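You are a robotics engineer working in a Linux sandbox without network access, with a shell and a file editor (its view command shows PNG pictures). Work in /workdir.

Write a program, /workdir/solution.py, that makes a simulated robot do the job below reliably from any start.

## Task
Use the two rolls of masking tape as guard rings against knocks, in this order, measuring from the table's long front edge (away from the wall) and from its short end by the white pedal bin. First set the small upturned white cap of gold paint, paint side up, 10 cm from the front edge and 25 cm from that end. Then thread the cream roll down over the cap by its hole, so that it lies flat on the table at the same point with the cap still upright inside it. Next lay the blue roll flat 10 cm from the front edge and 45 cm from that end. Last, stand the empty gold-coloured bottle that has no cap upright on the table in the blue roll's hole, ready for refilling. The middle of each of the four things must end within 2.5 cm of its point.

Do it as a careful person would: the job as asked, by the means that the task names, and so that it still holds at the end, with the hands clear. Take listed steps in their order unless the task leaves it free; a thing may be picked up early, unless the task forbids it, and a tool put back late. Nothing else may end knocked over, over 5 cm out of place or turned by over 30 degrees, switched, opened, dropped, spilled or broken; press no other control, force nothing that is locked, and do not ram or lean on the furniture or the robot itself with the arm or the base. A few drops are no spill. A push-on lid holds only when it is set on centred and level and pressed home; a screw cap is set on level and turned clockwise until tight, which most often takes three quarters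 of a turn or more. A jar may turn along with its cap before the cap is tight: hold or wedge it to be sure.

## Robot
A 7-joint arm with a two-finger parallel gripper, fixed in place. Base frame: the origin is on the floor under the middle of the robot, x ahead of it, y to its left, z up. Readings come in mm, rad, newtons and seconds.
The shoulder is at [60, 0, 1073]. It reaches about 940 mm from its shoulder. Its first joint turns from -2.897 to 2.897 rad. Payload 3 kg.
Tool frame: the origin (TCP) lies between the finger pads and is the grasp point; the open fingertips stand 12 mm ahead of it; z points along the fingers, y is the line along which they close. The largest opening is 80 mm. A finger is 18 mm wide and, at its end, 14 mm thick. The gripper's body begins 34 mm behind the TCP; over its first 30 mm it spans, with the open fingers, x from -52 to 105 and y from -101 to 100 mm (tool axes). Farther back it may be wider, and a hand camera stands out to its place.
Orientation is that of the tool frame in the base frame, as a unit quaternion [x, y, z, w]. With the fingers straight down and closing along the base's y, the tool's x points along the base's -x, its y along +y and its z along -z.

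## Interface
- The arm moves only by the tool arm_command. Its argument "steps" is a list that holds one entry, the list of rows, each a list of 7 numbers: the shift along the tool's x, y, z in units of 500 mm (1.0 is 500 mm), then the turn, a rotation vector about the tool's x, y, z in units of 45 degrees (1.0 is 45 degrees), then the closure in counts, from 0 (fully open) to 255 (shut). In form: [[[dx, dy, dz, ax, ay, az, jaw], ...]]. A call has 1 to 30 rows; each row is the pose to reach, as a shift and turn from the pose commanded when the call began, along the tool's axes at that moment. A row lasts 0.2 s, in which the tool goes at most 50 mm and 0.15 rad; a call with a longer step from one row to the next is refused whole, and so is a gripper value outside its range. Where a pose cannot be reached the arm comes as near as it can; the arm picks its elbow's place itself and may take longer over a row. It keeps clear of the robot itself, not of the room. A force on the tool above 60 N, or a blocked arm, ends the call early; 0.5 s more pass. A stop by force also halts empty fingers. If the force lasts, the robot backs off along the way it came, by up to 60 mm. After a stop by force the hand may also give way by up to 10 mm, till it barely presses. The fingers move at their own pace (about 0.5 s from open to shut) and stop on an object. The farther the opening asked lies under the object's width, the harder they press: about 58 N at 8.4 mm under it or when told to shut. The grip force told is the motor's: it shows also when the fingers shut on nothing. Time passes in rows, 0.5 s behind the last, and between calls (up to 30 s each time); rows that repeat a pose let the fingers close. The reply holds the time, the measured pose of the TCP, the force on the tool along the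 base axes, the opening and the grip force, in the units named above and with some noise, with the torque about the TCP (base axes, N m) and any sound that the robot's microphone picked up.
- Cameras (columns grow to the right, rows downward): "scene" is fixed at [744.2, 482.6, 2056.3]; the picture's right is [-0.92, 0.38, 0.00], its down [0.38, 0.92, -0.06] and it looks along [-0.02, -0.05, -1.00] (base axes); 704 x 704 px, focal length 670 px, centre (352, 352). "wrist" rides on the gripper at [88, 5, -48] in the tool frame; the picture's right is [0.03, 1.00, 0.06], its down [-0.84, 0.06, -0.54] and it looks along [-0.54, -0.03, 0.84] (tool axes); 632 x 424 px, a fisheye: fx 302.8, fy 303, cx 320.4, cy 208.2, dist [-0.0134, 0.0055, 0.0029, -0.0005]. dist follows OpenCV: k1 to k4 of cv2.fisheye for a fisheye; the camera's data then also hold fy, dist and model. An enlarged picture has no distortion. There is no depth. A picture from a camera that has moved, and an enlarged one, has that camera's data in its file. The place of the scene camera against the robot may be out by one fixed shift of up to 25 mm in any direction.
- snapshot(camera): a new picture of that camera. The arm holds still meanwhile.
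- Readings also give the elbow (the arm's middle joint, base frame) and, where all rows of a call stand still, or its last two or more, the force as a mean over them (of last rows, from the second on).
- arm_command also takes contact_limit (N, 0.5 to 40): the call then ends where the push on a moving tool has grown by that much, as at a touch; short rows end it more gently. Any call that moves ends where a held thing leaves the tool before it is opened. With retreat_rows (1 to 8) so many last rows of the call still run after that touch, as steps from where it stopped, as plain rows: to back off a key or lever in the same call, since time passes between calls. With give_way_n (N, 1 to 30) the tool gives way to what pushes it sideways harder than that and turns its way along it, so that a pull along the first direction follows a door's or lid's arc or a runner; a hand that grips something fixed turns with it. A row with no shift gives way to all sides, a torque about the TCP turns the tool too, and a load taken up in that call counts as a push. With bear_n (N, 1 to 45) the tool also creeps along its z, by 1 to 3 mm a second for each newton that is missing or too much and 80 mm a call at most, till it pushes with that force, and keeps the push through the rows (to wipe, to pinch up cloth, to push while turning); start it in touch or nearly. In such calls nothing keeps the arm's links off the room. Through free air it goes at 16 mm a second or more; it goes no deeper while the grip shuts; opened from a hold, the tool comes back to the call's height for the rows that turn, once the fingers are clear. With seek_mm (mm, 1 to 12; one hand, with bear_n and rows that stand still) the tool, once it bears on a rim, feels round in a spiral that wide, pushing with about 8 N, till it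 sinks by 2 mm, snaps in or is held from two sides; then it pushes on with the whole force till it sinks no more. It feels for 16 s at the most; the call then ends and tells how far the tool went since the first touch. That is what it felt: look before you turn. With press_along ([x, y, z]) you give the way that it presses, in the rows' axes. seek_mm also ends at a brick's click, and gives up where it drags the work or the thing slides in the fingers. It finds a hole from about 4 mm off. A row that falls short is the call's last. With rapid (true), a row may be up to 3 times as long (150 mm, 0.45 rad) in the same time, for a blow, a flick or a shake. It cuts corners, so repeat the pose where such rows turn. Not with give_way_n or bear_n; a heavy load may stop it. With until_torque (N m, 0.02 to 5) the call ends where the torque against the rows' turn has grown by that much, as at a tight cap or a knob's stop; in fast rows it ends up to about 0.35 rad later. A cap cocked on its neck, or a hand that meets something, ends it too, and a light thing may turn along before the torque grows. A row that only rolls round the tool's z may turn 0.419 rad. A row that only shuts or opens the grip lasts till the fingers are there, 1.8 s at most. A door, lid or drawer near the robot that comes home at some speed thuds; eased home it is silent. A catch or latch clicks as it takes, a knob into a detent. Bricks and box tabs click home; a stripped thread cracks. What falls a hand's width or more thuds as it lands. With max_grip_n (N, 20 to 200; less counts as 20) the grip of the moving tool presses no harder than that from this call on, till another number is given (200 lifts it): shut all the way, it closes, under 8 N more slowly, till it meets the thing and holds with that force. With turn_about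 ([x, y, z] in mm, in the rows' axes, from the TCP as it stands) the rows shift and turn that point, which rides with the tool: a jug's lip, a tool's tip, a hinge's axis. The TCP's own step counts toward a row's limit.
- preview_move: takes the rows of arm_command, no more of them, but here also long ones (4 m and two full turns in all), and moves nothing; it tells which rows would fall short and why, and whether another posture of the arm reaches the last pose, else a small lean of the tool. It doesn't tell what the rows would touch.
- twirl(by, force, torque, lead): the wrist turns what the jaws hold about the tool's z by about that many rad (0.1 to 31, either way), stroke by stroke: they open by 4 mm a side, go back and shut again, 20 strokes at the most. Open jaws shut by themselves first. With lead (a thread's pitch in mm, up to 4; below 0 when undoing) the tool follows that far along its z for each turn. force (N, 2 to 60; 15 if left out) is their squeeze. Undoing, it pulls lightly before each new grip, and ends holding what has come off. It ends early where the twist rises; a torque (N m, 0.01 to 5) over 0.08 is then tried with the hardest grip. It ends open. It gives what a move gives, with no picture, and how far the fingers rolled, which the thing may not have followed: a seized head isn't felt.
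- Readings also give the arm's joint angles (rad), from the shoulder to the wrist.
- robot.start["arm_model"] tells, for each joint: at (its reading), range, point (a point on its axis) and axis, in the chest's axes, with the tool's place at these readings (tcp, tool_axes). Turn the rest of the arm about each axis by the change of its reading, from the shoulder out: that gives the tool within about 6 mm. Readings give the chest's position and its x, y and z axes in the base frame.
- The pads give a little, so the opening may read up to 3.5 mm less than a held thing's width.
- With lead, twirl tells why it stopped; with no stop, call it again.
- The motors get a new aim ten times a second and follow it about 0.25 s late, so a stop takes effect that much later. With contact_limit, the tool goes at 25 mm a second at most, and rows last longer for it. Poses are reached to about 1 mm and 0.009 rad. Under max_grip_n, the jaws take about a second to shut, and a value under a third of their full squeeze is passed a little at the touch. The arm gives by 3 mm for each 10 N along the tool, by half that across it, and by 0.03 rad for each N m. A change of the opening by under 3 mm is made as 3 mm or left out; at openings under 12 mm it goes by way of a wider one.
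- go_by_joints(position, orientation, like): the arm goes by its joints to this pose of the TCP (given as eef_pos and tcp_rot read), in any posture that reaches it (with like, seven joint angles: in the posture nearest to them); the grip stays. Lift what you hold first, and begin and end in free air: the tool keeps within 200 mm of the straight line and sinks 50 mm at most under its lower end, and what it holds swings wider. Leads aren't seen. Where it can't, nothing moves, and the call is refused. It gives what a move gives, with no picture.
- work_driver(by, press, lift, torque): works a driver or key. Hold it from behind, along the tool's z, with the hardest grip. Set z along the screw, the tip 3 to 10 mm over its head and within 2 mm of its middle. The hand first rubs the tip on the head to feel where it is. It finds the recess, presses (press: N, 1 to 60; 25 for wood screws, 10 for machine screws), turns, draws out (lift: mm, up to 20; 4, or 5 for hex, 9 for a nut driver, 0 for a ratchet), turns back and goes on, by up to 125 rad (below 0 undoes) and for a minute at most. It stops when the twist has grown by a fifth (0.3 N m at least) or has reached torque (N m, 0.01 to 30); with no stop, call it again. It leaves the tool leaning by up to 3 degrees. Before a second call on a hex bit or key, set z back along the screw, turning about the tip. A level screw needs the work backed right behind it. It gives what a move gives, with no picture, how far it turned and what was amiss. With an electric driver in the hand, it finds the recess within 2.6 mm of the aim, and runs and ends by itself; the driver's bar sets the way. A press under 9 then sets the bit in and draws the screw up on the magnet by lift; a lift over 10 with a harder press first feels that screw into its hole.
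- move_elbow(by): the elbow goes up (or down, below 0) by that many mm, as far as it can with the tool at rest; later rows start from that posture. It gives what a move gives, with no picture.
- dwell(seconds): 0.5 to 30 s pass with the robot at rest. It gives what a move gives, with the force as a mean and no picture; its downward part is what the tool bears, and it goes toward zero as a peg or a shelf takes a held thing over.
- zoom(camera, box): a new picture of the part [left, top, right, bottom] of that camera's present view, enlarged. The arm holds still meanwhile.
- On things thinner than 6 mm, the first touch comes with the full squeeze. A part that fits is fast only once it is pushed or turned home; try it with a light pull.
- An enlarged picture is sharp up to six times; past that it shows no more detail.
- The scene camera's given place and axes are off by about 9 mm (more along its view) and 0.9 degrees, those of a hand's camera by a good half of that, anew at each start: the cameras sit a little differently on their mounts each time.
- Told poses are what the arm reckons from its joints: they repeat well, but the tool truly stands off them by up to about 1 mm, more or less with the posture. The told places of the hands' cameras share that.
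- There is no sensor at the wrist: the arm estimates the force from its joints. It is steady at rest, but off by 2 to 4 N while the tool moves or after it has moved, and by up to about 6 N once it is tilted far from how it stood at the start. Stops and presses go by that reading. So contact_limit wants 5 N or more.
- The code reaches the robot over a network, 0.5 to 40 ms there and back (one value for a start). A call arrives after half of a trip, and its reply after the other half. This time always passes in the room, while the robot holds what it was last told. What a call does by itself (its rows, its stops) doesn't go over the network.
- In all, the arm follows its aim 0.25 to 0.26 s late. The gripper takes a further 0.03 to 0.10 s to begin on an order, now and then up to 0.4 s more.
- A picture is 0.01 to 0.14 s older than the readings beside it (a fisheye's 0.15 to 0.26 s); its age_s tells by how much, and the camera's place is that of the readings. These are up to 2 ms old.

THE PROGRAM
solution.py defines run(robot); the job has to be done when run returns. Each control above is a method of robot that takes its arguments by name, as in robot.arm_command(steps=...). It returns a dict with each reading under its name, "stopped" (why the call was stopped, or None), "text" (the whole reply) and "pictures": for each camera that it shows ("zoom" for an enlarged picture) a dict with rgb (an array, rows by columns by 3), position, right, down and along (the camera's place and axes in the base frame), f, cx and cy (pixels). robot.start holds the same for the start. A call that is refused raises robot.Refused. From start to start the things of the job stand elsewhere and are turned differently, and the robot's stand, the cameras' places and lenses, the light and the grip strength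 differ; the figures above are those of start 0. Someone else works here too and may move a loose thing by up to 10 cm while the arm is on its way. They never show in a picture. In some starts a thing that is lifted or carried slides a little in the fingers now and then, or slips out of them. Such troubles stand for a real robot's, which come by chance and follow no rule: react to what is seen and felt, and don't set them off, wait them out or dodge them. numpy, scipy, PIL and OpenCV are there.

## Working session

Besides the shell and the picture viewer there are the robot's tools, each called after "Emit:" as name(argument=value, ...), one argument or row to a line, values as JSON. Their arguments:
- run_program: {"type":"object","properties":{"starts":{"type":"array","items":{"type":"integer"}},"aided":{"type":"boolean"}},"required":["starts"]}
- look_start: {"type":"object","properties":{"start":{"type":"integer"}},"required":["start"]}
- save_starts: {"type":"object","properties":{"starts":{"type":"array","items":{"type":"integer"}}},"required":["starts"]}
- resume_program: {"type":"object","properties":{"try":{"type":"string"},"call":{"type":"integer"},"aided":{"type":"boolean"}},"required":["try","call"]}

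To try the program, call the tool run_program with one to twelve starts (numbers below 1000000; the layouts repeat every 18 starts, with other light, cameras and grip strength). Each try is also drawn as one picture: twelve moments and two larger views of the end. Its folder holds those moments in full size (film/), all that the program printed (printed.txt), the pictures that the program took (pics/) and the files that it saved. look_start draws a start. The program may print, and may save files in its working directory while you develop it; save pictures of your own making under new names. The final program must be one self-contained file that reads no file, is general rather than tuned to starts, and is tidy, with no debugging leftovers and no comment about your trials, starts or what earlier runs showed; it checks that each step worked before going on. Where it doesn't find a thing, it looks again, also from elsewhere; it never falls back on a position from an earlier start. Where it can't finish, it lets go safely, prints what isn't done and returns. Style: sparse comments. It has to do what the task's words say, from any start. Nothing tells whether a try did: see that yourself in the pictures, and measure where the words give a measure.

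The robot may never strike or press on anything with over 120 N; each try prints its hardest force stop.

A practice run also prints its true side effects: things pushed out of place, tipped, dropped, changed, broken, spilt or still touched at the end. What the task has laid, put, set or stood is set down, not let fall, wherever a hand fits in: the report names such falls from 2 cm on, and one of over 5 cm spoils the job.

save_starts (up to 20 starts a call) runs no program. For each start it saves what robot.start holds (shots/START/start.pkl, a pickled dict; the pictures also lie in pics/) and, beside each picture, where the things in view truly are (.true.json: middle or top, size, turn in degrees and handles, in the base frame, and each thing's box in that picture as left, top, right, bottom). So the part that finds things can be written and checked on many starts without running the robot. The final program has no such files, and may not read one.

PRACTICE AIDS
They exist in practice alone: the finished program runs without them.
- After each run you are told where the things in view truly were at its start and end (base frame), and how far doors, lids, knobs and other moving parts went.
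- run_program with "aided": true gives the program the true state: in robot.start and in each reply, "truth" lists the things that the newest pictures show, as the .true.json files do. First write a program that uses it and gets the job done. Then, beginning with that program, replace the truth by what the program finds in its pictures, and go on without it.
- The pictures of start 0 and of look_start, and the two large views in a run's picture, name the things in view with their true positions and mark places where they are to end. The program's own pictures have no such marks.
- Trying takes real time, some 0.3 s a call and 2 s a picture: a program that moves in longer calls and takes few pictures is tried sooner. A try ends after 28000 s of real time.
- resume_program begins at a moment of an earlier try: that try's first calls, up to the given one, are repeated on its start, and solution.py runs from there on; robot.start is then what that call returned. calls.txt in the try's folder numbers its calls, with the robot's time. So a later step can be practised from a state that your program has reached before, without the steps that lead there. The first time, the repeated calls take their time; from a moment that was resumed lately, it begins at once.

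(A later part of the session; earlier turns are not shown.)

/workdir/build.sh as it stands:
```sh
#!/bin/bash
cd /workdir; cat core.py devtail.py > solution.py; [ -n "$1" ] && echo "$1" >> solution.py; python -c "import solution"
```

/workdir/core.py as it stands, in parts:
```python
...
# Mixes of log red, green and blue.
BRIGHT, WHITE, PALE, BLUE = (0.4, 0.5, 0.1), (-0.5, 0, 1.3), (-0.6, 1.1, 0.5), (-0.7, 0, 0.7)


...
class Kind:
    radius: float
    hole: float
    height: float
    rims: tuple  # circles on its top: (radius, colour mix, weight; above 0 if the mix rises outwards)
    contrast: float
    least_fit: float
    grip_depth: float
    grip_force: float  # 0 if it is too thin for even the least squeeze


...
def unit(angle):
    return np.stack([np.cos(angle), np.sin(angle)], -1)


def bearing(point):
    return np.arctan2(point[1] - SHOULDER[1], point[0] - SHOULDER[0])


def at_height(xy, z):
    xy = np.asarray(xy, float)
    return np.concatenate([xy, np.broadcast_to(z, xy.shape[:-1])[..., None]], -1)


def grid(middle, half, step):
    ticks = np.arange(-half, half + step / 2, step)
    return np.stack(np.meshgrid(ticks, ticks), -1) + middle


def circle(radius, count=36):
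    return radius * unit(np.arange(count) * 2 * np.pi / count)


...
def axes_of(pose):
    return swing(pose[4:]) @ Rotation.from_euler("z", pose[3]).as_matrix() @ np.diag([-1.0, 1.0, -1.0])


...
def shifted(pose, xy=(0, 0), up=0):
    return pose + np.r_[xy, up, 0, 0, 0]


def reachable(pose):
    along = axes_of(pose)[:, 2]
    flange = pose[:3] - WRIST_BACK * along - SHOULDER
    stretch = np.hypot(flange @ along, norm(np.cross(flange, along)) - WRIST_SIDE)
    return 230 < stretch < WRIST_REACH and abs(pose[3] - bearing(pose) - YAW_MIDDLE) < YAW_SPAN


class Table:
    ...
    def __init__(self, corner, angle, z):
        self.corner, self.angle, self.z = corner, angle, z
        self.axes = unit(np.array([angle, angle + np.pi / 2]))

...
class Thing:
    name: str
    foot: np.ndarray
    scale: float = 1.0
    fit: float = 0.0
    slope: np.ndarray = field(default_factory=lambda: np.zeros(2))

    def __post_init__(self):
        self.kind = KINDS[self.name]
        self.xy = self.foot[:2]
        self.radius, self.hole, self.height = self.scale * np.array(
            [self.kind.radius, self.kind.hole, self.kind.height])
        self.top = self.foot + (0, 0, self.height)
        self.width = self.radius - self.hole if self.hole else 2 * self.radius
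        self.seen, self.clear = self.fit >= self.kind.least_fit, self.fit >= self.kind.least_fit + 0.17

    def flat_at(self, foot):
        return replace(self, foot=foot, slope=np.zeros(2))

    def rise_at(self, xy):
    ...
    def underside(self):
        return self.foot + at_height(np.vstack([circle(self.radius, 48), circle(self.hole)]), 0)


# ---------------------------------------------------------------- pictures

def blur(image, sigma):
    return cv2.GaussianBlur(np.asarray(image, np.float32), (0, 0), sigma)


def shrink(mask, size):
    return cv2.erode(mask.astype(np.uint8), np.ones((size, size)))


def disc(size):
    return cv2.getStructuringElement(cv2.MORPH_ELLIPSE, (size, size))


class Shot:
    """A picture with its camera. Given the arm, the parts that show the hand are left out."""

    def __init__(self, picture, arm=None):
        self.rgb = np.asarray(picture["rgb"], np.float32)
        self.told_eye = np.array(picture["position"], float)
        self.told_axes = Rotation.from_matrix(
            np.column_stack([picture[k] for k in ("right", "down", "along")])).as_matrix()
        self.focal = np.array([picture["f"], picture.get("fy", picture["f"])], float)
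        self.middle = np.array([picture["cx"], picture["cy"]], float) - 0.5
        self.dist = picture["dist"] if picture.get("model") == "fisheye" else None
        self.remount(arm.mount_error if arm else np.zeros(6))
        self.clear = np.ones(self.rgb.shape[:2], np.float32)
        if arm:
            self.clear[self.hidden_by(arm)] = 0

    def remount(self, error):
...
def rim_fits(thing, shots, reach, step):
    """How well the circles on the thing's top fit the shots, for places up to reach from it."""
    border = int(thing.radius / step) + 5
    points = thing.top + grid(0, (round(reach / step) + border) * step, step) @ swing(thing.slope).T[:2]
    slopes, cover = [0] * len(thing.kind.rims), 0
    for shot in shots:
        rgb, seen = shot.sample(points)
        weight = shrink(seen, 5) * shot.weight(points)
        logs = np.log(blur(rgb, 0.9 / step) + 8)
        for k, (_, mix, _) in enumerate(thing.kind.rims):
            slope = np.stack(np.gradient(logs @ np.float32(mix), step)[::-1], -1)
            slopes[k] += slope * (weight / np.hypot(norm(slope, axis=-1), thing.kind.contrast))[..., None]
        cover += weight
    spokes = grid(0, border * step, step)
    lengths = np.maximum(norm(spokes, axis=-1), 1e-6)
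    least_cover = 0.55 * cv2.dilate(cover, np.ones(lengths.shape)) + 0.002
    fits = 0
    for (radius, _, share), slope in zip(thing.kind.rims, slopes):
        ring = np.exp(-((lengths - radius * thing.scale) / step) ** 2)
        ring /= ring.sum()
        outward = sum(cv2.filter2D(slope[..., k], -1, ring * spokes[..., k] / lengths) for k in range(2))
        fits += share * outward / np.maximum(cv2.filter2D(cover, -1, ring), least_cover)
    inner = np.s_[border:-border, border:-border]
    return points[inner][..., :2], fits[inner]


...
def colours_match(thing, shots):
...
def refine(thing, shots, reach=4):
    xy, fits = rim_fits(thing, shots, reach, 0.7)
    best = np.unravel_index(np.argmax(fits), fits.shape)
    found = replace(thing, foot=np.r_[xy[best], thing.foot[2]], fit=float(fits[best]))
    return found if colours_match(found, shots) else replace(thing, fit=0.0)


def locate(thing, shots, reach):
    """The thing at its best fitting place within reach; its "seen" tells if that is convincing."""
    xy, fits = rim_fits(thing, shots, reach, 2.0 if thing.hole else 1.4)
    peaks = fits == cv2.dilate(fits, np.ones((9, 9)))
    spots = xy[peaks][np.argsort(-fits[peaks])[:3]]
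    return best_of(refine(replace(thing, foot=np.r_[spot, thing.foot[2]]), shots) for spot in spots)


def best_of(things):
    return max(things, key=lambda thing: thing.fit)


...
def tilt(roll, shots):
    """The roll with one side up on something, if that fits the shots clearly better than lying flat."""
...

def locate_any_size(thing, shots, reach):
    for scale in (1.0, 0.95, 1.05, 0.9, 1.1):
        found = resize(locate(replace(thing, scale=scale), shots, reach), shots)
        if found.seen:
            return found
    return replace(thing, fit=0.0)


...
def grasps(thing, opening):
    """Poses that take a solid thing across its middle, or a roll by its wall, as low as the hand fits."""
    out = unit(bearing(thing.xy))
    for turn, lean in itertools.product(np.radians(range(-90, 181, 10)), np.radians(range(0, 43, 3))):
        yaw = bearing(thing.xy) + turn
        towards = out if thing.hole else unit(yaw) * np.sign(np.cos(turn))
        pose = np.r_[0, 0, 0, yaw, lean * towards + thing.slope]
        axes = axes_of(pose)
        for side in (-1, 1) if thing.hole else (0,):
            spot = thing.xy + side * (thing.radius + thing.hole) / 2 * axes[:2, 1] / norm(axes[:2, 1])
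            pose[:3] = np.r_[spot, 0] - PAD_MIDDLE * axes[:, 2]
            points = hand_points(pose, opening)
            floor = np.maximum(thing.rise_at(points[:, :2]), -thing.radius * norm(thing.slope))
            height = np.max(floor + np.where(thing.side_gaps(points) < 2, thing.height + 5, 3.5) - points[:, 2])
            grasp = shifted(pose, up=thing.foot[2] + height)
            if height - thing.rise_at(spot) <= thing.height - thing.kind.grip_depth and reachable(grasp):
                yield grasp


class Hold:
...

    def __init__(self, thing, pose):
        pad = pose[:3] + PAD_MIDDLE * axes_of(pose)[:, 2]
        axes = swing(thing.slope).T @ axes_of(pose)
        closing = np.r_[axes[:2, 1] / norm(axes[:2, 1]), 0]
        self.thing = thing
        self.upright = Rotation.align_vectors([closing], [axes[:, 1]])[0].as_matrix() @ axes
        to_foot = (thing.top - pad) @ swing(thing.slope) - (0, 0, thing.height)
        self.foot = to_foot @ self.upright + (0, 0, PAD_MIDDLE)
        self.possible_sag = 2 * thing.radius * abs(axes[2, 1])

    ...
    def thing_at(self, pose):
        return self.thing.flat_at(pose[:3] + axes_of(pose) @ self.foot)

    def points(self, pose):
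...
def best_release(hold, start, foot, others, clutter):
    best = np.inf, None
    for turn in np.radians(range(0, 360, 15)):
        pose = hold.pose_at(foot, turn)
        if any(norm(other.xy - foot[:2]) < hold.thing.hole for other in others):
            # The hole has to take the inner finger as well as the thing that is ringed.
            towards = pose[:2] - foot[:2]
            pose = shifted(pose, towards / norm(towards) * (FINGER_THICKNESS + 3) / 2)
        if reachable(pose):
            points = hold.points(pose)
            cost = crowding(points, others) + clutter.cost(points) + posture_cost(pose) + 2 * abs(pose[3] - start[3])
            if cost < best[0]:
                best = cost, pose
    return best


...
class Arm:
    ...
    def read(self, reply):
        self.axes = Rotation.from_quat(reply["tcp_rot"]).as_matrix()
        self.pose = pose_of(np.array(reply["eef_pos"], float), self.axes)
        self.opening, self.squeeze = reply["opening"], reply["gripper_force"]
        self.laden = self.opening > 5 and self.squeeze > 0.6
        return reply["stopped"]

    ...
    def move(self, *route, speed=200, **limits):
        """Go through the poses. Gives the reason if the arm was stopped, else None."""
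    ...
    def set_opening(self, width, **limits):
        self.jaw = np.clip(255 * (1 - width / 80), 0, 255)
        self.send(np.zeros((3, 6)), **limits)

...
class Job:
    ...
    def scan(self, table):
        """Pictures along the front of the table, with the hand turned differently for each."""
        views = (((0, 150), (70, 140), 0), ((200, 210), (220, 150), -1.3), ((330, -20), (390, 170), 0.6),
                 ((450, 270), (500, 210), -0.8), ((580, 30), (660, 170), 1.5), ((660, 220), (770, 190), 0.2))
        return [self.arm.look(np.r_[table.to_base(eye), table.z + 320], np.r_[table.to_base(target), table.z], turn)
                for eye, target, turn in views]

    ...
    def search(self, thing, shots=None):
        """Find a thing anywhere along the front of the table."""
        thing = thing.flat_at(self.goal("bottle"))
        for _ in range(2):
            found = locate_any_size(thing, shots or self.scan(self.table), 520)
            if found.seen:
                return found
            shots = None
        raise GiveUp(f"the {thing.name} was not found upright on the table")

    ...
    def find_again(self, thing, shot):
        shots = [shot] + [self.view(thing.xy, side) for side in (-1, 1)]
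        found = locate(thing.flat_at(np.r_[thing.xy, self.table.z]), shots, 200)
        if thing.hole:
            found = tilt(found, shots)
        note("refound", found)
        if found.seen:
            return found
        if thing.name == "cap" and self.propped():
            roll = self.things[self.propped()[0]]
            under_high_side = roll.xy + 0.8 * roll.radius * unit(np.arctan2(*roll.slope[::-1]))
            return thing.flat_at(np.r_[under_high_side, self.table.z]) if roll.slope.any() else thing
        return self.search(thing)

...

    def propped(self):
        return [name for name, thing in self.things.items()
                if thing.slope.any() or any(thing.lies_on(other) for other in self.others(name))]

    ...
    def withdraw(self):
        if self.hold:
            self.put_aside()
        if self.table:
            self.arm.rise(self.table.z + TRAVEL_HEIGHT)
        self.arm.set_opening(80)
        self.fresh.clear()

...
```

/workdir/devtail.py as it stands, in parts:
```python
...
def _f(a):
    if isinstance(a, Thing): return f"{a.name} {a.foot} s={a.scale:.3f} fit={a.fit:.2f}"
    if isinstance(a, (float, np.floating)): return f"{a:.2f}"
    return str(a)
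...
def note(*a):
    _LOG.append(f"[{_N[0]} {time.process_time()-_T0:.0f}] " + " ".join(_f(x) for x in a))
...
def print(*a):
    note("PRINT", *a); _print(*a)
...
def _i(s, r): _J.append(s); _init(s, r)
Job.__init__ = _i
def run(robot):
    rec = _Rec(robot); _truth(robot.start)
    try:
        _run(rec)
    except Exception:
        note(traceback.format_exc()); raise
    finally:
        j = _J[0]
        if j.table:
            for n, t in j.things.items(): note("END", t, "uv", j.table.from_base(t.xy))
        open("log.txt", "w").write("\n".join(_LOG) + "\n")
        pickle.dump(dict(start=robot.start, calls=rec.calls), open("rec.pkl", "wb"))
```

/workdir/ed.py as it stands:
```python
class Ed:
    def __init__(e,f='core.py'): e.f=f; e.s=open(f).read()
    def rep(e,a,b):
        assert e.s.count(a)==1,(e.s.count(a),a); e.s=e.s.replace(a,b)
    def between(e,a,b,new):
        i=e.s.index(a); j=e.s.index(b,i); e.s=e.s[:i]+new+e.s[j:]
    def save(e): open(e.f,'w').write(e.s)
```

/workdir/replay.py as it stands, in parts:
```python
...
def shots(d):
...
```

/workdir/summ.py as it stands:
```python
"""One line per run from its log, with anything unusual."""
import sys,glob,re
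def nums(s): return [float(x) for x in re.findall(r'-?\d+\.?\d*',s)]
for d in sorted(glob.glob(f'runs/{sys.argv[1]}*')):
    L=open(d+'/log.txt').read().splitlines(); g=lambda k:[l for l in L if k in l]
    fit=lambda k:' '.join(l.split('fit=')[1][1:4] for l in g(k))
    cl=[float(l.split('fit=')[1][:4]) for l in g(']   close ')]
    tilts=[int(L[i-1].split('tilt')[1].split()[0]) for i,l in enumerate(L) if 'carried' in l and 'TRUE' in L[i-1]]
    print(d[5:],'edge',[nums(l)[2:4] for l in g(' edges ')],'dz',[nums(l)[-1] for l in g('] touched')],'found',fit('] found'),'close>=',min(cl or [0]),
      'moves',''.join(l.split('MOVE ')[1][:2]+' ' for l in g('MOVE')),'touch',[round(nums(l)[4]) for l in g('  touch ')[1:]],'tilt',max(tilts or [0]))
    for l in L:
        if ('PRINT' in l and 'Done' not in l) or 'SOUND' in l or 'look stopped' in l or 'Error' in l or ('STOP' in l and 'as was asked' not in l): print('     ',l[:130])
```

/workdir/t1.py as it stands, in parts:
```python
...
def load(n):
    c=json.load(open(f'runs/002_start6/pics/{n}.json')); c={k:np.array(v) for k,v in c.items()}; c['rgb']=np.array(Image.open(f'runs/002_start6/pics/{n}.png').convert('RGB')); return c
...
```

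View /workdir/v/a.png

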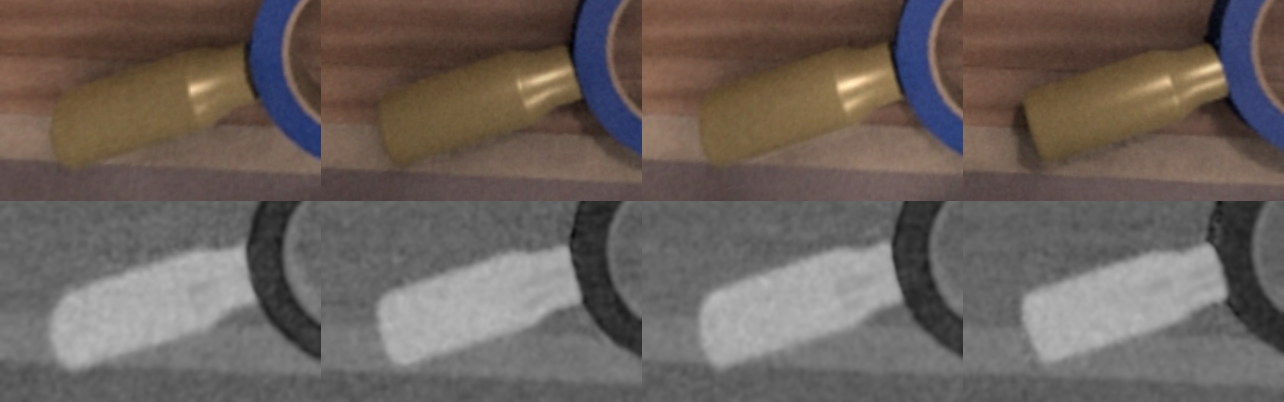

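```bash
cd /workdir && cp core.py core_v3.py && cat > /tmp/e.py <<'EOF'
from ed import Ed
e=Ed()
e.rep('''BRIGHT, WHITE, PALE, BLUE = (0.4, 0.5, 0.1), (-0.5, 0, 1.3), (-0.6, 1.1, 0.5), (-0.7, 0, 0.7)
''','''BRIGHT, WHITE, PALE, BLUE, GOLD = (0.4, 0.5, 0.1), (-0.5, 0, 1.3), (-0.6, 1.1, 0.5), (-0.7, 0, 0.7), (-0.5, 1, -0.5)
''')
e.rep("rims: tuple  # circles on its top: (radius","rims: tuple  # edges seen from above: (radius")
e.rep('''    slope: np.ndarray = field(default_factory=lambda: np.zeros(2))
''','''    slope: np.ndarray = field(default_factory=lambda: np.zeros(2))
    heading: float = 0.0
''')
e.rep('''        self.top = self.foot + (0, 0, self.height)
''','''        self.top = self.rim_middle = self.foot + (0, 0, self.height)
''')
e.rep('''    def flat_at(self, foot):
        return replace(self, foot=foot, slope=np.zeros(2))
''','''    def upright_at(self, foot):
        return Thing(self.name, foot, self.scale)

    def as_held(self, pose):
        return self

    def beyond_rim(self, offsets, radius):
        return norm(offsets, axis=-1) - radius * self.scale
''')
e.rep('''circle(self.hole)]), 0)

''','''circle(self.hole)]), 0)


class Fallen(Thing):
    """The bottle on its side, with its neck towards heading. Its radius is then half its length."""

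    def __post_init__(self):
        super().__post_init__()
        self.kind = replace(self.kind, rims=((self.kind.radius, GOLD, -1),), contrast=0.012, grip_depth=14)
        self.radius, self.height = self.height / 2, self.width
        self.top, self.rim_middle = self.foot + (0, 0, self.height), self.foot + (0, 0, self.height / 2)
        self.axes = unit(self.heading + np.array([0, np.pi / 2]))

    def as_held(self, pose):
        """Fingers that lean far towards its base can stand it up."""
        if pose[4:] @ self.axes[0] > -np.radians(46):
            return self
        mouth = self.rim_middle + np.r_[self.radius * self.axes[0], 0]
        return replace(self.upright_at(mouth - (0, 0, 2 * self.radius)), slope=-np.pi / 2 * self.axes[0])

    def beyond_rim(self, offsets, radius):
        along, across = np.moveaxis(offsets @ self.axes.T, -1, 0)
        half_width = radius * self.scale * np.interp(along / self.radius, (0.5, 0.77), (1, 0.74))
        return np.maximum(np.abs(along) - self.radius, np.abs(across) - half_width)

    def side_gaps(self, points):
        local = np.abs((points[..., :2] - self.xy) @ self.axes.T)
        return norm(np.maximum(local - (self.radius, self.width / 2), 0), axis=-1)

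    def underside(self):
        return self.foot + at_height(grid(0, 1, 0.2).reshape(-1, 2) * (self.radius, self.width / 2) @ self.axes, 0)

''')
e.rep('''"""How well the circles on the thing's top fit the shots, for places up to reach from it."""
    border = int(thing.radius / step) + 5
    points = thing.top +''','''"""How well the thing's rims fit the shots, for places up to reach from it."""
    border = int(thing.radius / step) + 7
    points = thing.rim_middle +''')
e.between('''    spokes = grid(0, border''','''        fits += share''','''    offsets = grid(0, border * step, step)
    least_cover = 0.55 * cv2.dilate(cover, np.ones(offsets.shape[:2])) + 0.002
    fits = 0
    for (radius, _, share), slope in zip(thing.kind.rims, slopes):
        beyond = thing.beyond_rim(offsets, radius)
        normals = np.gradient(beyond, step)[::-1]
        ring = np.exp(-(beyond / step) ** 2)
        ring /= ring.sum()
        outward = sum(cv2.filter2D(slope[..., k], -1, ring * normals[k]) for k in range(2))
''')
e.rep("return found if colours_match(found, shots) else","return found if isinstance(found, Fallen) or colours_match(found, shots) else")
e.rep('''def locate_any_size(''','''def locate_fallen(bottle, shots, reach):
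    found = best_of(locate(Fallen(bottle.name, bottle.foot, bottle.scale, heading=heading), shots, reach)
                    for heading in np.radians(range(0, 180, 6)))
    return best_of(refine(replace(found, heading=found.heading + np.radians(flip + turn)), shots, 8)
                   for flip in (0, 180) for turn in range(-6, 7))


def locate_any_size(''')
e.rep('''    out = unit(bearing(thing.xy))
    for turn, lean in itertools.product(np.radians(range(-90, 181, 10)), np.radians(range(0, 43, 3))):
''','''    out = unit(bearing(thing.xy))
    middle, turns, most_lean = thing.xy, np.radians(range(-90, 181, 10)), 42
    if isinstance(thing, Fallen):
        lengthwise = (thing.heading - bearing(thing.xy)) % np.pi
        middle, turns, most_lean = thing.xy + thing.radius / 3 * thing.axes[0], (lengthwise, lengthwise - np.pi), 48
    for turn, lean in itertools.product(turns, np.radians(range(0, most_lean + 1, 3))):
''')
e.rep("spot = thing.xy + side *","spot = middle + side *")
e.rep('''    def __init__(self, thing, pose):
        pad =''','''    def __init__(self, thing, pose):
        self.thing = thing = thing.as_held(pose)
        self.heading = thing.heading - pose[3]
        pad =''')
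e.rep('''        self.thing = thing
        self.upright''','''        self.upright''')
e.rep('''        return self.thing.flat_at(pose[:3] + axes_of(pose) @ self.foot)
''','''        foot = pose[:3] + axes_of(pose) @ self.foot
        return replace(self.thing, foot=foot, slope=np.zeros(2), heading=self.heading + pose[3])
''')
e.rep('''            if cost < best[0]:
''','''            if isinstance(hold.thing, Fallen):
                # A poor second best; it should at least lie so that it can be stood up next.
                cost += 200 - 100 * np.cos(hold.thing_at(pose).heading - bearing(foot) - np.radians(140))
            if cost < best[0]:
''')
e.rep('''            found = locate_any_size(thing, shots or self.scan(self.table), 520)
''','''            shots = shots or self.scan(self.table)
            found = locate_any_size(thing, shots, 520)
            if thing.name == "bottle" and not found.seen:
                found = locate_fallen(thing, shots, 520)
''')
e.rep("was not found upright on the table","was not found on the table")
e.rep('''        found = locate(thing.flat_at(np.r_[thing.xy, self.table.z]), shots, 200)
        if thing.hole:
            found = tilt(found, shots)
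''','''        found = locate(thing.flat_at(np.r_[thing.xy, self.table.z]), shots, 200)
        if thing.hole:
            found = tilt(found, shots)
        elif thing.name == "bottle" and not found.seen:
            found = locate_fallen(thing, shots, 200)
''')
e.rep('''    def propped(self):
        return [name for name, thing in self.things.items()
                if thing.slope.any() or any(''','''    def propped(self):
        return [name for name, thing in self.things.items() if isinstance(thing, Fallen) or thing.slope.any()
                or any(''')
e.s=e.s.replace('flat_at','upright_at').replace('propped()','upset()').replace('def propped','def upset')
e.save()
d=Ed('devtail.py')
d.rep('''fit={a.fit:.2f}"
''','''fit={a.fit:.2f}" + (f" FALLEN {np.degrees(a.heading) % 360:.0f}" if isinstance(a, Fallen) else "")
''')
d.rep('''Job.__init__ = _i
''','''Job.__init__ = _i
KNOCK = None
_survey = Job.survey
def _knock(j):
    _survey(j)
    if KNOCK is None: return
    a = np.random.default_rng(KNOCK + int(j.robot.start["pictures"]["wrist"]["rgb"].sum())).uniform(-1.15 * np.pi, 0.15 * np.pi) + j.table.angle
    b = j.things["bottle"]; p = np.r_[b.xy - 50 * unit(a), j.table.z + 88, bearing(b.xy) + 0.3, 0, 0]
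    while not reachable(shifted(p, 60 * unit(bearing(p)))): p[4:] += 0.05 * unit(bearing(p))
    j.arm.move(shifted(p, up=80)); j.arm.set_opening(0); j.arm.move(p, speed=100)
    j.arm.move(shifted(p, 65 * unit(a)), speed=50); j.arm.move(shifted(j.arm.pose, up=80))
    note("KNOCKED", np.degrees(a) % 360); j.withdraw()
Job.survey = _knock
''')
d.save()
EOF
PYTHONPATH=/workdir python /tmp/e.py; ./build.sh; cat > /tmp/f.py <<'EOF'
import sys,time; sys.path.insert(0,'/workdir')
from replay import *
T,S=shots('runs/023_start40'); S={k:(s,t) for k,s,t in S}
print(sorted(S))
b=Thing('bottle',np.array([531,553.4,T.z]),0.986)
t=time.time(); f=locate_fallen(b,[S[k][0] for k in (97,99,101)],200); print(f,time.time()-t)
for k in (89,97,99,101): print(refine(f,[S[k][0]]))
ks=[k for k in S if k>101][:6]
t=time.time(); f=locate_fallen(b,[S[k][0] for k in ks],520); print(f,time.time()-t)
ks=[k for k in S if 12<k<25]
t=time.time(); f=locate_fallen(b,[S[k][0] for k in ks],520); print('none',f,time.time()-t)
EOF
python /tmp/f.py
```

```text
[2, 4, 6, 8, 10, 12, 14, 16, 18, 20, 22, 24, 26, 28, 37, 40, 45, 53, 55, 57, 60, 63, 67, 69, 77, 79, 82, 85, 89, 91, 93, 95, 97, 99, 101, 103, 105, 107, 109, 111, 113, 115, 117, 119, 121, 123, 125]
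Fallen(name='bottle', foot=array([433.7, 572.3, 766.2]), scale=0.986, fit=0.5937981009483337, slope=array([0., 0.]), heading=np.float64(2.8099800957108707)) 3.3944997787475586
Fallen(name='bottle', foot=array([433. , 573. , 766.2]), scale=0.986, fit=0.6091880202293396, slope=array([0., 0.]), heading=np.float64(2.8099800957108707))
Fallen(name='bottle', foot=array([433. , 573. , 766.2]), scale=0.986, fit=0.5929923057556152, slope=array([0., 0.]), heading=np.float64(2.8099800957108707))
Fallen(name='bottle', foot=array([437.2, 570.9, 766.2]), scale=0.986, fit=0.6049233675003052, slope=array([0., 0.]), heading=np.float64(2.8099800957108707))
Fallen(name='bottle', foot=array([433.7, 571.6, 766.2]), scale=0.986, fit=0.6166702508926392, slope=array([0., 0.]), heading=np.float64(2.8099800957108707))
Fallen(name='bottle', foot=array([452.6, 565.3, 766.2]), scale=0.986, fit=0.6567489504814148, slope=array([0., 0.]), heading=np.float64(5.969026041820607)) 18.072406768798828
none Fallen(name='bottle', foot=array([177.5, 886.6, 766.2]), scale=0.986, fit=0.465942919254303, slope=array([0., 0.]), heading=np.float64(2.4085543677521746)) 18.155572652816772
```

```bash
cd /workdir && cat > /tmp/f.py <<'EOF'
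import sys,time; sys.path.insert(0,'/workdir')
from replay import *
T,S=shots('runs/023_start40'); S={k:(s,t) for k,s,t in S}
post=Fallen.__post_init__
for con in (0.005,0.008,0.012):
  for mix in (GOLD,(-0.3,1,-0.7),(-0.7,1,-0.3)):
    def p(s): post(s); s.kind=replace(s.kind,contrast=con,rims=((18.5,mix,-1),))
    Fallen.__post_init__=p
    o=[]
    for ks in ((97,99,101),(89,),(101,)):
        for h in (342,162):
            f=refine(Fallen('bottle',np.array([452,566,T.z]),0.986,heading=np.radians(h)),[S[k][0] for k in ks],25); o.append(f'{f.fit:.2f} {f.xy-(452,566)}')
    f=refine(Fallen('bottle',np.array([177.5,886.6,T.z]),0.986,heading=2.41),[S[k][0] for k in S if 12<k<25],25)
    print(con,mix,' | '.join(o),'false',round(f.fit,2))
EOF
python /tmp/f.py
```

```text
0.005 (-0.5, 1, -0.5) 0.83 [ 1.4 -0.7] | 0.67 [-18.2   6.3] | 0.86 [-1.4  0.7] | 0.72 [-0.7  1.4] | 0.86 [ 1.4 -0.7] | 0.69 [-18.2   6.3] false 0.5
0.005 (-0.3, 1, -0.7) 0.85 [ 0.7 -0.7] | 0.67 [ 1.4 -2.1] | 0.88 [-1.4  0.7] | 0.75 [-1.4  1.4] | 0.88 [ 0.7 -0.7] | 0.71 [-11.2   4.2] false 0.4
0.005 (-0.7, 1, -0.3) 0.76 [0.7 0. ] | 0.63 [-18.9   6.3] | 0.78 [-1.4  0.7] | 0.65 [-19.6   7. ] | 0.79 [-1.4  0. ] | 0.65 [-18.2   5.6] false 0.55
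0.008 (-0.5, 1, -0.5) 0.80 [ 1.4 -0.7] | 0.64 [-18.9   6.3] | 0.83 [-0.7  0.7] | 0.68 [-0.7  1.4] | 0.83 [ 1.4 -0.7] | 0.65 [-18.2   5.6] false 0.49
0.008 (-0.3, 1, -0.7) 0.83 [ 1.4 -0.7] | 0.65 [-18.2   5.6] | 0.85 [-1.4  0.7] | 0.71 [-1.4  1.4] | 0.86 [ 0.7 -0.7] | 0.68 [-11.9   3.5] false 0.4
0.008 (-0.7, 1, -0.3) 0.71 [0.7 0. ] | 0.58 [-18.9   6.3] | 0.73 [-1.4  0.7] | 0.59 [-13.3   4.9] | 0.75 [-1.4  0. ] | 0.60 [-18.2   5.6] false 0.54
0.012 (-0.5, 1, -0.5) 0.76 [ 1.4 -0.7] | 0.59 [-18.2   5.6] | 0.78 [-0.7  0.7] | 0.62 [-0.7  1.4] | 0.78 [ 2.8 -1.4] | 0.61 [-18.2   5.6] false 0.46
0.012 (-0.3, 1, -0.7) 0.80 [ 1.4 -0.7] | 0.62 [-18.2   5.6] | 0.82 [-1.4  0.7] | 0.67 [-0.7  1.4] | 0.82 [ 1.4 -0.7] | 0.65 [-11.9   3.5] false 0.38
0.012 (-0.7, 1, -0.3) 0.64 [ 0.7 -0.7] | 0.51 [-18.9   6.3] | 0.65 [-1.4  0.7] | 0.52 [-13.3   4.9] | 0.69 [-1.4  0. ] | 0.54 [-18.2   5.6] false 0.53
```

```bash
cd /workdir && cat > /tmp/e.py <<'EOF'
from ed import Ed
e=Ed()
e.rep("(-0.5, 1, -0.5)","(-0.3, 1, -0.7)")
e.rep("contrast=0.012","contrast=0.008")
e.rep("range(0, 180, 6)","range(0, 360, 8)")
e.rep("np.radians(flip + turn)), shots, 8)","np.radians(flip + turn)), shots, 24)")
e.save()
EOF
PYTHONPATH=/workdir python /tmp/e.py; ./build.sh 'KNOCK = 1'
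```

```text
(no output)
```

Emit:
run_program(
  starts=[36,37,39,44],
  aided=true,
)

```text
start 36: the program ran to its end; ended at 223 s after 135 calls; force stops 0; side effects: none; picture: runs/024_start36/film.png
truly, at the start (base frame, mm): upturned cap of gold paint middle [448.0, 531.0, 767.0], turned -178.0 degrees; bare front strip top [855.0, 471.0, 758.0], turned 3.0 degrees; masking tape middle [296.0, 513.0, 771.0], turned 91.0 degrees; masking tape middle [738.0, 466.0, 771.0], turned -120.0 degrees; empty uncapped paint bottle middle [613.0, 551.0, 806.0], turned 102.0 degrees
truly, at the end (base frame, mm): upturned cap of gold paint middle [326.0, 418.0, 767.0], turned -178.0 degrees; bare front strip top [855.0, 471.0, 758.0], turned 3.0 degrees; masking tape middle [321.0, 411.0, 771.0], turned 91.0 degrees; masking tape middle [526.0, 427.0, 771.0], turned -121.0 degrees; empty uncapped paint bottle middle [527.0, 425.0, 806.0], turned 96.0 degrees; turntable plate middle [468.0, 703.0, 801.0], turned to 0.0 degrees (shut 0.0, open 360.0); turntable stand middle [468.0, 703.0, 775.0], turned 5.0 degrees; white mixing cup middle [647.0, 699.0, 774.0], turned -11.0 degrees; wooden stir stick middle [236.0, 601.0, 759.0], turned 17.0 degrees; stubby yellow brush middle [223.0, 678.0, 764.0], turned -5.0 degrees; gold paint bottle cap middle [597.0, 847.0, 850.0], turned 56.0 degrees; blue mixing cup middle [369.0, 802.0, 774.0], turned -42.0 degrees; fine black brush middle [233.0, 716.0, 761.0], turned 2.0 degrees; gold paint bottle middle [597.0, 847.0, 806.0], turned 56.0 degrees
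truly, parts that move: turntable plate turns from 0 (shut) to 360 (open) degrees: 0 at the start, 0 to 0 on the way, 0 at the end
Done: the cap stands in the cream roll and the bottle in the blue roll, each at its point.

start 37: the simulator could not run this start; take another

start 39: the program ran to its end; ended at 376 s after 190 calls; force stops 0; side effects: spent bottle broken; picture: runs/024_start39/film.png
truly, at the start (base frame, mm): upturned cap of gold paint middle [544.0, 459.0, 771.0], turned 50.0 degrees; bare front strip top [846.0, 437.0, 761.0], turned 0.0 degrees; masking tape middle [163.0, 527.0, 774.0], turned -44.0 degrees; masking tape middle [758.0, 433.0, 774.0], turned -33.0 degrees; empty uncapped paint bottle middle [384.0, 528.0, 809.0], turned -87.0 degrees
truly, at the end (base frame, mm): upturned cap of gold paint middle [320.0, 411.0, 771.0], turned 50.0 degrees; bare front strip top [846.0, 437.0, 761.0], turned 0.0 degrees; masking tape middle [314.0, 405.0, 774.0], turned -74.0 degrees; masking tape middle [515.0, 411.0, 774.0], turned -33.0 degrees; empty uncapped paint bottle middle [517.0, 409.0, 809.0], turned -85.0 degrees; white mixing cup middle [598.0, 618.0, 778.0], turned -7.0 degrees; black timer case middle [799.0, 707.0, 806.0], turned -39.0 degrees; turntable plate middle [477.0, 681.0, 804.0], turned to 0.0 degrees (shut 0.0, open 360.0); turntable stand middle [477.0, 681.0, 778.0], turned -22.0 degrees; gold paint bottle cap middle [591.0, 825.0, 853.0], turned 40.0 degrees; gold paint bottle middle [591.0, 825.0, 809.0], turned 40.0 degrees; small blue brush middle [974.0, 624.0, 765.0], turned 157.0 degrees
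truly, parts that move: turntable plate turns from 0 (shut) to 360 (open) degrees: 0 at the start, 0 to 0 on the way, 0 at the end
Starting again with the bottle: it slipped.
Starting again with the bottle: it slipped.
Stopped: the bottle was not found on the table. Not done: bottle.

start 44: the program ran to its end; ended at 276 s after 162 calls; force stops 0; side effects: none; picture: runs/024_start44/film.png
truly, at the start (base frame, mm): upturned cap of gold paint middle [750.0, -138.0, 777.0], turned 132.0 degrees; bare front strip top [900.0, -413.0, 767.0], turned -51.0 degrees; masking tape middle [560.0, 177.0, 780.0], turned 60.0 degrees; masking tape middle [865.0, -240.0, 780.0], turned -160.0 degrees; empty uncapped paint bottle middle [754.0, -67.0, 815.0], turned -45.0 degrees; wooden stir stick middle [647.0, 134.0, 768.0], turned -100.0 degrees; stubby yellow brush middle [717.0, 175.0, 774.0], turned -72.0 degrees; fine black brush middle [726.0, 254.0, 770.0], turned -52.0 degrees; wide red brush middle [789.0, 243.0, 772.0], turned -47.0 degrees; sanding block middle [800.0, 364.0, 782.0], turned 33.0 degrees; turntable plate middle [864.0, 32.0, 810.0], turned to -0.0 degrees (shut 0.0, open 360.0); sponge middle [879.0, 273.0, 783.0]
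truly, at the end (base frame, mm): upturned cap of gold paint middle [550.0, -15.0, 777.0], turned 131.0 degrees; bare front strip top [900.0, -413.0, 767.0], turned -51.0 degrees; masking tape middle [542.0, -15.0, 780.0], turned 60.0 degrees; masking tape middle [675.0, -171.0, 780.0], turned -159.0 degrees; empty uncapped paint bottle middle [675.0, -171.0, 815.0], turned -43.0 degrees; turntable plate middle [864.0, 32.0, 810.0], turned to -0.0 degrees (shut 0.0, open 360.0); turntable stand middle [864.0, 32.0, 784.0], turned -29.0 degrees; wooden stir stick middle [647.0, 134.0, 768.0], turned -100.0 degrees; stubby yellow brush middle [717.0, 175.0, 774.0], turned -72.0 degrees; white mixing cup middle [996.0, -71.0, 784.0], turned -81.0 degrees; gold paint bottle cap middle [1041.0, 1.0, 859.0], turned -55.0 degrees; gold paint bottle middle [1041.0, 1.0, 815.0], turned -55.0 degrees; fine black brush middle [726.0, 254.0, 770.0], turned -52.0 degrees
truly, parts that move: turntable plate turns from 0 (shut) to 360 (open) degrees: -0 at the start, -0 to -0 on the way, -0 at the end
Done: the cap stands in the cream roll and the bottle in the blue roll, each at its point.
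```

```bash
cd /workdir && python summ.py 024; for d in runs/024*; do echo $d; grep -B2 -A200 KNOCKED $d/log.txt | sed '/MOVE cap/,$d' | grep -v "view\|STOP\|carried" | cut -c1-130 | head -34; done
```

```text
024_start36 edge [[3.75, 7.41]] dz [-1.4] found .82 .94 .93 .82 close>= 0.78 moves ca cr bl bo  touch [0, 0, 0, 0] tilt 0
runs/024_start36
[34 20] sized bottle [613.74 551.63 758.  ] s=0.984 fit=0.82
[38 20]     TRUE bottle [655. 532. 806.] tilt 0 tool [  6.65 -28.41  40.94] 
[39 20] KNOCKED 338.26
[50 21] refound bottle [656.44 532.03 758.  ] s=0.984 fit=0.86
[50 21] grasp cost cap 11.06
runs/024_start37
runs/024_start39
[34 19] sized bottle [383.78 527.7  761.6 ] s=0.984 fit=0.85
[38 19]     TRUE bottle [342. 535. 809.] tilt 0 tool [-0.39 28.89 40.67] 
[39 19] KNOCKED 180.11
[50 19] refound bottle [341.78 534.   761.6 ] s=0.984 fit=0.88
[50 20] grasp cost cap 12.78
runs/024_start44
[34 21] sized bottle [753.69 -68.07 767.2 ] s=1.000 fit=0.86
[38 21]     TRUE bottle [ 766. -109.  815.] tilt 0 tool [ -0.01 -28.97  39.33] 
[39 21] KNOCKED 296.07
[50 21] refound bottle [ 766.29 -110.07  767.2 ] s=1.000 fit=0.89
[50 21] grasp cost cap inf
[50 22] grasp cost cap 14.86
[50 23] grasp cost bottle 3.16
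[50 23] MOVE bottle [ 766.29 -110.07  833.2     1.07    0.      0.  ] [419.84  98.3  767.2 ]
[53 23]   close bottle [ 766.29 -110.07  767.2 ] s=1.000 fit=0.88 [ 0. -0.]
[56 23]   close bottle [ 766.29 -110.07  767.2 ] s=1.000 fit=0.77 [ 0. -0.]
[57 23]   at grasp [ 0.01 -0.03  0.3   0.    0.    0.  ] 57.00
[60 23]   gripped 35.50 2.90 37.00
[60 23]   route [ 0.   0.  33.3  0.   0.   0. ] [419.86  98.27 833.6    1.07   0.     0.  ]
[61 23]     TRUE bottle [ 767. -109.  848.] tilt 0 tool [-1.52 -0.07 18.2 ] 
[62 23]     TRUE bottle [420.  99. 847.] tilt 0 tool [-0.23  0.16 18.8 ] 
[64 23]     TRUE bottle [420.  99. 825.] tilt 0 tool [-0.18  0.25 18.6 ] 
[65 23]     TRUE bottle [421.  99. 815.] tilt 0 tool [-0.96 -0.12 16.9 ] 
[65 23]   touch [ 0.54 -0.07 -1.7   0.    0.    0.  ]
[75 24] grasp cost cap 14.84Traceback (most recent call last):
  File "/workdir/summ.py", line 5, in <module>
    L=open(d+'/log.txt').read().splitlines(); g=lambda k:[l for l in L if k in l]
      ~~~~^^^^^^^^^^^^^^
FileNotFoundError: [Errno 2] No such file or directory: 'runs/024_start37/log.txt'
grep: runs/024_start37/log.txt: No such file or directory
```

```bash
cd /workdir; ls runs/024_start37 2>&1; sed -n '/MOVE bottle/,$p' runs/024_start39/log.txt | grep -v "  view" | cut -c1-190 | head -70
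```

```text
pics
printed.txt
solution.py
[114 25] MOVE bottle [339.68 536.1  826.06   1.61   0.     0.  ] [514.24 410.61 761.6 ]
[117 25]   close bottle [341.78 534.7  761.6 ] s=0.984 fit=0.86 [ 2.1 -1.4]
[120 26]   close bottle [341.78 535.4  761.6 ] s=0.984 fit=0.84 [0.  0.7]
[121 26]   at grasp [0.02 0.1  0.04 0.   0.   0.  ] 56.80
[125 26] STOP stopped in row 3: the held thing left the tool; the commanded pose is now the measured one [0.2, -0.4, 1.3]
[125 26] SOUND crack
[125 26]   gripped 32.60 2.70 36.41
[125 26]   route [ 0.    0.   40.06  0.    0.    0.  ] [514.37 410.71 826.5    1.62  -0.     0.  ]
[126 26]   carried None 33.70 0.10
[126 26] PRINT Starting again with the bottle: it slipped.
[137 27] refound bottle [342.35 534.61 761.6 ] s=0.984 fit=0.68
[137 27] grasp cost bottle 9.58
[137 27] MOVE bottle [342.35 534.61 826.06   2.13   0.     0.  ] [514.94 410.61 761.6 ]
[140 27]   close bottle [341.65 535.31 761.6 ] s=0.984 fit=0.68 [-0.7  0.7]
[143 28]   close bottle [340.95 536.01 761.6 ] s=0.984 fit=0.57 [-0.7  0.7]
[144 28]   at grasp [ 0.65  0.69  0.34  0.   -0.    0.  ] 56.60
[148 28]   gripped 32.00 0.80 36.41
[148 28]   route [ 0.    0.   40.06  0.    0.    0.  ] [515.59 411.3  826.5    2.13  -0.     0.  ]
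[149 28]     TRUE bottle [342. 535. 849.] tilt 0 tool [ 1.57  0.03 17.2 ] 
[149 28]   carried None 32.00 1.60
[150 28]     TRUE bottle [516. 410. 849.] tilt 0 tool [ 1.64  0.31 17.6 ] 
[150 28]   carried None 32.00 1.30
[151 28]   close blue roll [515.64 409.91 761.6 ] s=1.022 fit=0.82 [ 0.7 -0.7]
[152 28]     TRUE bottle [516. 410. 820.] tilt 0 tool [ 1.69  0.22 16.9 ] 
[153 28]     TRUE bottle [516. 409. 809.] tilt 0 tool [ 1.3   0.45 14.6 ] 
[153 28]   touch [ 0.11 -1.   -2.9   0.    0.    0.  ]
[153 28] PRINT Starting again with the bottle: it slipped.
[165 34] refound bottle [511.59 413.84 761.6 ] s=0.984 fit=0.41 FALLEN 128
[190 93] PRINT Stopped: the bottle was not found on the table. Not done: bottle.
[190 93] END cap [319.01 411.01 761.6 ] s=1.000 fit=0.95 uv [253.64 102.28]
[190 93] END cream roll [313.34 404.43 761.6 ] s=1.030 fit=0.97 uv [247.92  95.74]
[190 93] END blue roll [514.24 410.61 761.6 ] s=1.022 fit=0.96 uv [448.86 100.52]
[190 93] END bottle [515.09 409.64 761.6 ] s=0.984 fit=0.57 uv [449.7   99.54]
```

```bash
cd /workdir && cat grips.py; cat > /tmp/g.py <<'EOF'
import pickle,glob,sys,numpy as np,os
for d in sorted(glob.glob('runs/02[0-4]*')+glob.glob('runs/019*')):
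    if not os.path.exists(d+'/rec.pkl'): continue
    C=pickle.load(open(d+'/rec.pkl','rb'))['calls']
    for i,(f,kw,o) in enumerate(C):
        if kw.get('max_grip_n')==200:
            s=''
            j=i
            while j<len(C) and C[j][0]=='arm_command' and not np.any(np.array(C[j][1]['steps'][0])[:,:6]):
                oo=C[j][2]; s+=f" | {80*(1-C[j][1]['steps'][0][0][6]/255):.1f}>{oo['opening']:.1f} {oo['gripper_force']:.1f}N"+(' CRACK' if 'crack' in oo['text'] else ''); j+=1
            print(d[5:],s,' lift',C[j][2]['opening'],C[j][2]['gripper_force'])
EOF
python /tmp/g.py | tail -62
```

```text
import sys,glob,pickle,re
for d in sorted(glob.glob(f'runs/{sys.argv[1]}*')):
    try: R=pickle.load(open(d+'/rec.pkl','rb')); L=open(d+'/log.txt').read().splitlines()
    except Exception: continue
    name=None; out=[]
    for l in L:
        if 'MOVE' in l: name=l.split('MOVE ')[1].split()[0]
        if 'gripped' in l and name in sys.argv[2:]:
            n=int(l[1:].split()[0])
            out.append((name,l.split()[-1],[(c[2]['opening'],c[2]['gripper_force']) for c in R['calls'][n-1:n+5] if 'opening' in c[2]], round(R['calls'][n-1][2]['t']-R['calls'][n-2][2]['t'],2)))
    for o in out: print(d[5:],*o)
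020_start1  | 40.7>41.0 0.0N | 38.7>38.0 0.0N | 35.7>35.9 4.1N  lift 35.9 3.9
020_start10  | 40.7>41.1 0.0N | 38.8>38.1 0.0N | 35.8>36.0 5.5N  lift 36.0 4.9
020_start12  | 40.7>40.7 0.1N | 38.4>37.6 0.1N | 35.3>36.3 5.2N  lift 36.3 5.1
020_start15  | 41.0>40.6 0.1N | 38.3>37.7 0.0N | 35.4>35.5 4.0N  lift 35.5 4.0
020_start3  | 40.7>41.0 0.1N | 38.7>38.1 0.1N | 35.8>36.4 4.3N  lift 36.4 4.8
020_start3  | 40.7>41.0 0.1N | 38.7>37.9 0.0N | 35.6>36.6 5.9N  lift 36.6 6.0
020_start9  | 40.4>40.7 0.0N | 38.4>37.6 0.0N | 35.3>36.3 8.7N  lift 36.3 9.0
021_start21  | 40.7>40.6 0.0N | 38.3>37.8 0.1N | 35.5>35.7 2.5N | 33.4>34.6 6.8N  lift 34.6 7.0
021_start22  | 40.5>40.0 0.1N | 37.7>37.0 0.0N | 34.7>35.9 7.4N  lift 35.9 7.9
021_start25  | 41.0>41.0 0.1N | 38.7>38.0 0.1N | 35.7>36.3 3.6N  lift 36.3 4.0
021_start4  | 40.5>40.9 0.0N | 38.6>37.9 0.0N | 35.6>36.0 5.7N  lift 36.0 5.9
021_start7  | 40.7>40.7 0.1N | 38.4>37.8 0.1N | 35.5>36.3 2.2N | 34.0>35.9 5.3N  lift 35.9 5.4
022_start11  | 40.4>39.9 0.1N | 37.6>37.0 0.2N | 34.7>35.6 3.7N  lift 35.6 3.9
022_start13  | 40.4>40.7 0.0N | 38.4>37.6 0.0N | 35.3>35.7 2.6N  lift 35.7 2.7
022_start15  | 41.0>40.8 0.2N | 38.5>37.7 0.0N | 35.4>35.5 3.5N  lift 35.5 3.9
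022_start25  | 40.7>40.7 0.0N | 38.4>37.6 0.1N | 35.3>36.1 3.6N  lift 36.1 3.7
022_start4  | 40.2>40.0 0.0N | 37.7>37.0 0.1N | 34.7>35.6 9.0N  lift 35.6 7.8
022_start4  | 40.2>40.2 0.0N | 37.9>37.2 0.0N | 34.9>35.6 7.7N  lift 35.6 7.8
022_start5  | 41.0>41.1 0.1N | 38.8>38.1 0.0N | 35.8>36.0 5.3N  lift 36.0 5.6
022_start7  | 40.7>40.9 0.0N | 38.6>38.0 0.0N | 35.7>36.3 2.7N  lift 36.3 2.8
022_start8  | 40.7>40.7 0.0N | 38.4>37.7 0.0N | 35.4>35.9 3.1N  lift 35.9 3.4
023_start36  | 40.7>40.9 0.1N | 38.6>37.8 0.1N | 35.5>36.3 3.6N  lift 36.3 3.4
023_start37  | 40.5>40.9 0.1N | 38.6>38.0 0.0N | 35.7>36.5 8.8N  lift 36.5 8.4
023_start38  | 40.5>40.0 0.1N | 37.7>37.0 0.1N | 34.7>35.9 5.1N  lift 35.9 4.1
023_start39  | 40.4>40.6 0.1N | 38.3>37.7 0.0N | 35.4>35.5 2.9N  lift 35.5 2.9
023_start41  | 41.0>40.9 0.1N | 38.6>38.1 0.1N | 35.8>35.7 4.8N  lift 35.7 4.4
023_start42  | 40.2>39.5 0.0N | 37.2>36.9 0.5N | 34.6>35.3 9.2N  lift 35.3 9.1
023_start43  | 40.2>40.0 0.0N | 37.7>37.0 0.1N | 34.7>35.9 11.1N  lift 35.9 10.8
023_start44  | 41.3>41.4 0.0N | 39.1>38.4 0.0N | 36.1>36.1 2.8N  lift 36.1 2.9
023_start45  | 40.7>40.3 0.1N | 38.0>37.4 0.0N | 35.1>35.8 7.6N  lift 35.8 7.2
023_start46  | 40.7>40.9 0.0N | 38.6>38.1 0.0N | 35.8>35.6 5.0N  lift 35.6 4.5
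023_start47  | 40.7>40.9 0.0N | 38.6>38.0 0.0N | 35.7>36.5 6.3N  lift 36.5 6.5
024_start36  | 40.4>40.7 0.1N | 38.4>37.6 0.1N | 35.3>36.3 3.9N  lift 36.3 3.6
024_start39  | 40.4>40.8 0.0N | 38.5>37.7 0.1N | 35.4>35.4 2.2N | 33.1>32.6 2.7N CRACK  lift 33.7 0.1
024_start39  | 40.4>40.6 0.1N | 38.3>37.6 0.1N | 35.3>34.7 0.1N | 32.4>32.0 0.8N  lift 32.0 1.6
024_start44  | 41.0>40.9 0.1N | 38.6>37.9 0.0N | 35.6>35.5 2.9N  lift 35.5 3.2
024_start44  | 41.0>41.2 0.1N | 38.9>38.2 0.0N | 35.9>35.9 3.1N  lift 35.9 3.5
```

```bash
cd /workdir && ls *.py; cat > /tmp/g2.py <<'EOF'
import pickle,glob,sys,numpy as np,os
for d in sorted(glob.glob('runs/*')):
    if not os.path.exists(d+'/log.txt') or 'crack' not in open(d+'/log.txt').read()+open(d+'/printed.txt').read(): continue
    C=pickle.load(open(d+'/rec.pkl','rb'))['calls']
    for i,(f,kw,o) in enumerate(C):
        if 'crack' in o['text']:
            print(d[5:],i+1,''.join(f" | {80*(1-C[j][1]['steps'][0][0][6]/255):.1f}{'/'+str(C[j][1]['max_grip_n']) if 'max_grip_n' in C[j][1] else ''}{'m' if np.any(np.array(C[j][1]['steps'][0])[:,:6]) else ''}>{C[j][2]['opening']:.1f} {C[j][2]['gripper_force']:.1f}N" for j in range(max(0,i-3),i+1) if C[j][0]=='arm_command'))
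EOF
python /tmp/g2.py; grep -l -i crack runs/*/printed.txt | head -20; ls runs | cut -c1-3 | uniq -c | tr '\n' ' '
```

```text
core.py
core_v1.py
core_v2.py
core_v3.py
devtail.py
ed.py
grips.py
mont.py
pic.py
probe1.py
probe2.py
probe3.py
probe4.py
probe5.py
replay.py
solution.py
summ.py
t1.py
t2.py
t3.py
t4.py
t5.py
t6.py
t7.py
vis.py
006_start11 119  | 56.7>56.8 0.0N | 56.7m>56.8 0.0N | 0.0/20>30.0 14.7N
006_start15 116  | 56.7m>55.7 0.2N | 0.0/20>33.1 15.1N | 0.0m>31.9 15.5N | 0.0m>31.7 16.5N
024_start39 125  | 40.4/200>40.8 0.0N | 38.5>37.7 0.1N | 35.4>35.4 2.2N | 33.1>32.6 2.7N
runs/007_start11/printed.txt
runs/008_start11/printed.txt
runs/010_start11/printed.txt
runs/011_start15/printed.txt
runs/014_start11/printed.txt
runs/015_start11/printed.txt
      1 002       6 003       1 004       6 005      12 006       1 007       1 008       1 009       1 010       1 011       1 012       1 013       1 014       1 015       1 016       1 017       1 018       1 019       8 020       6 021       8 022      12 023       4 024 
```

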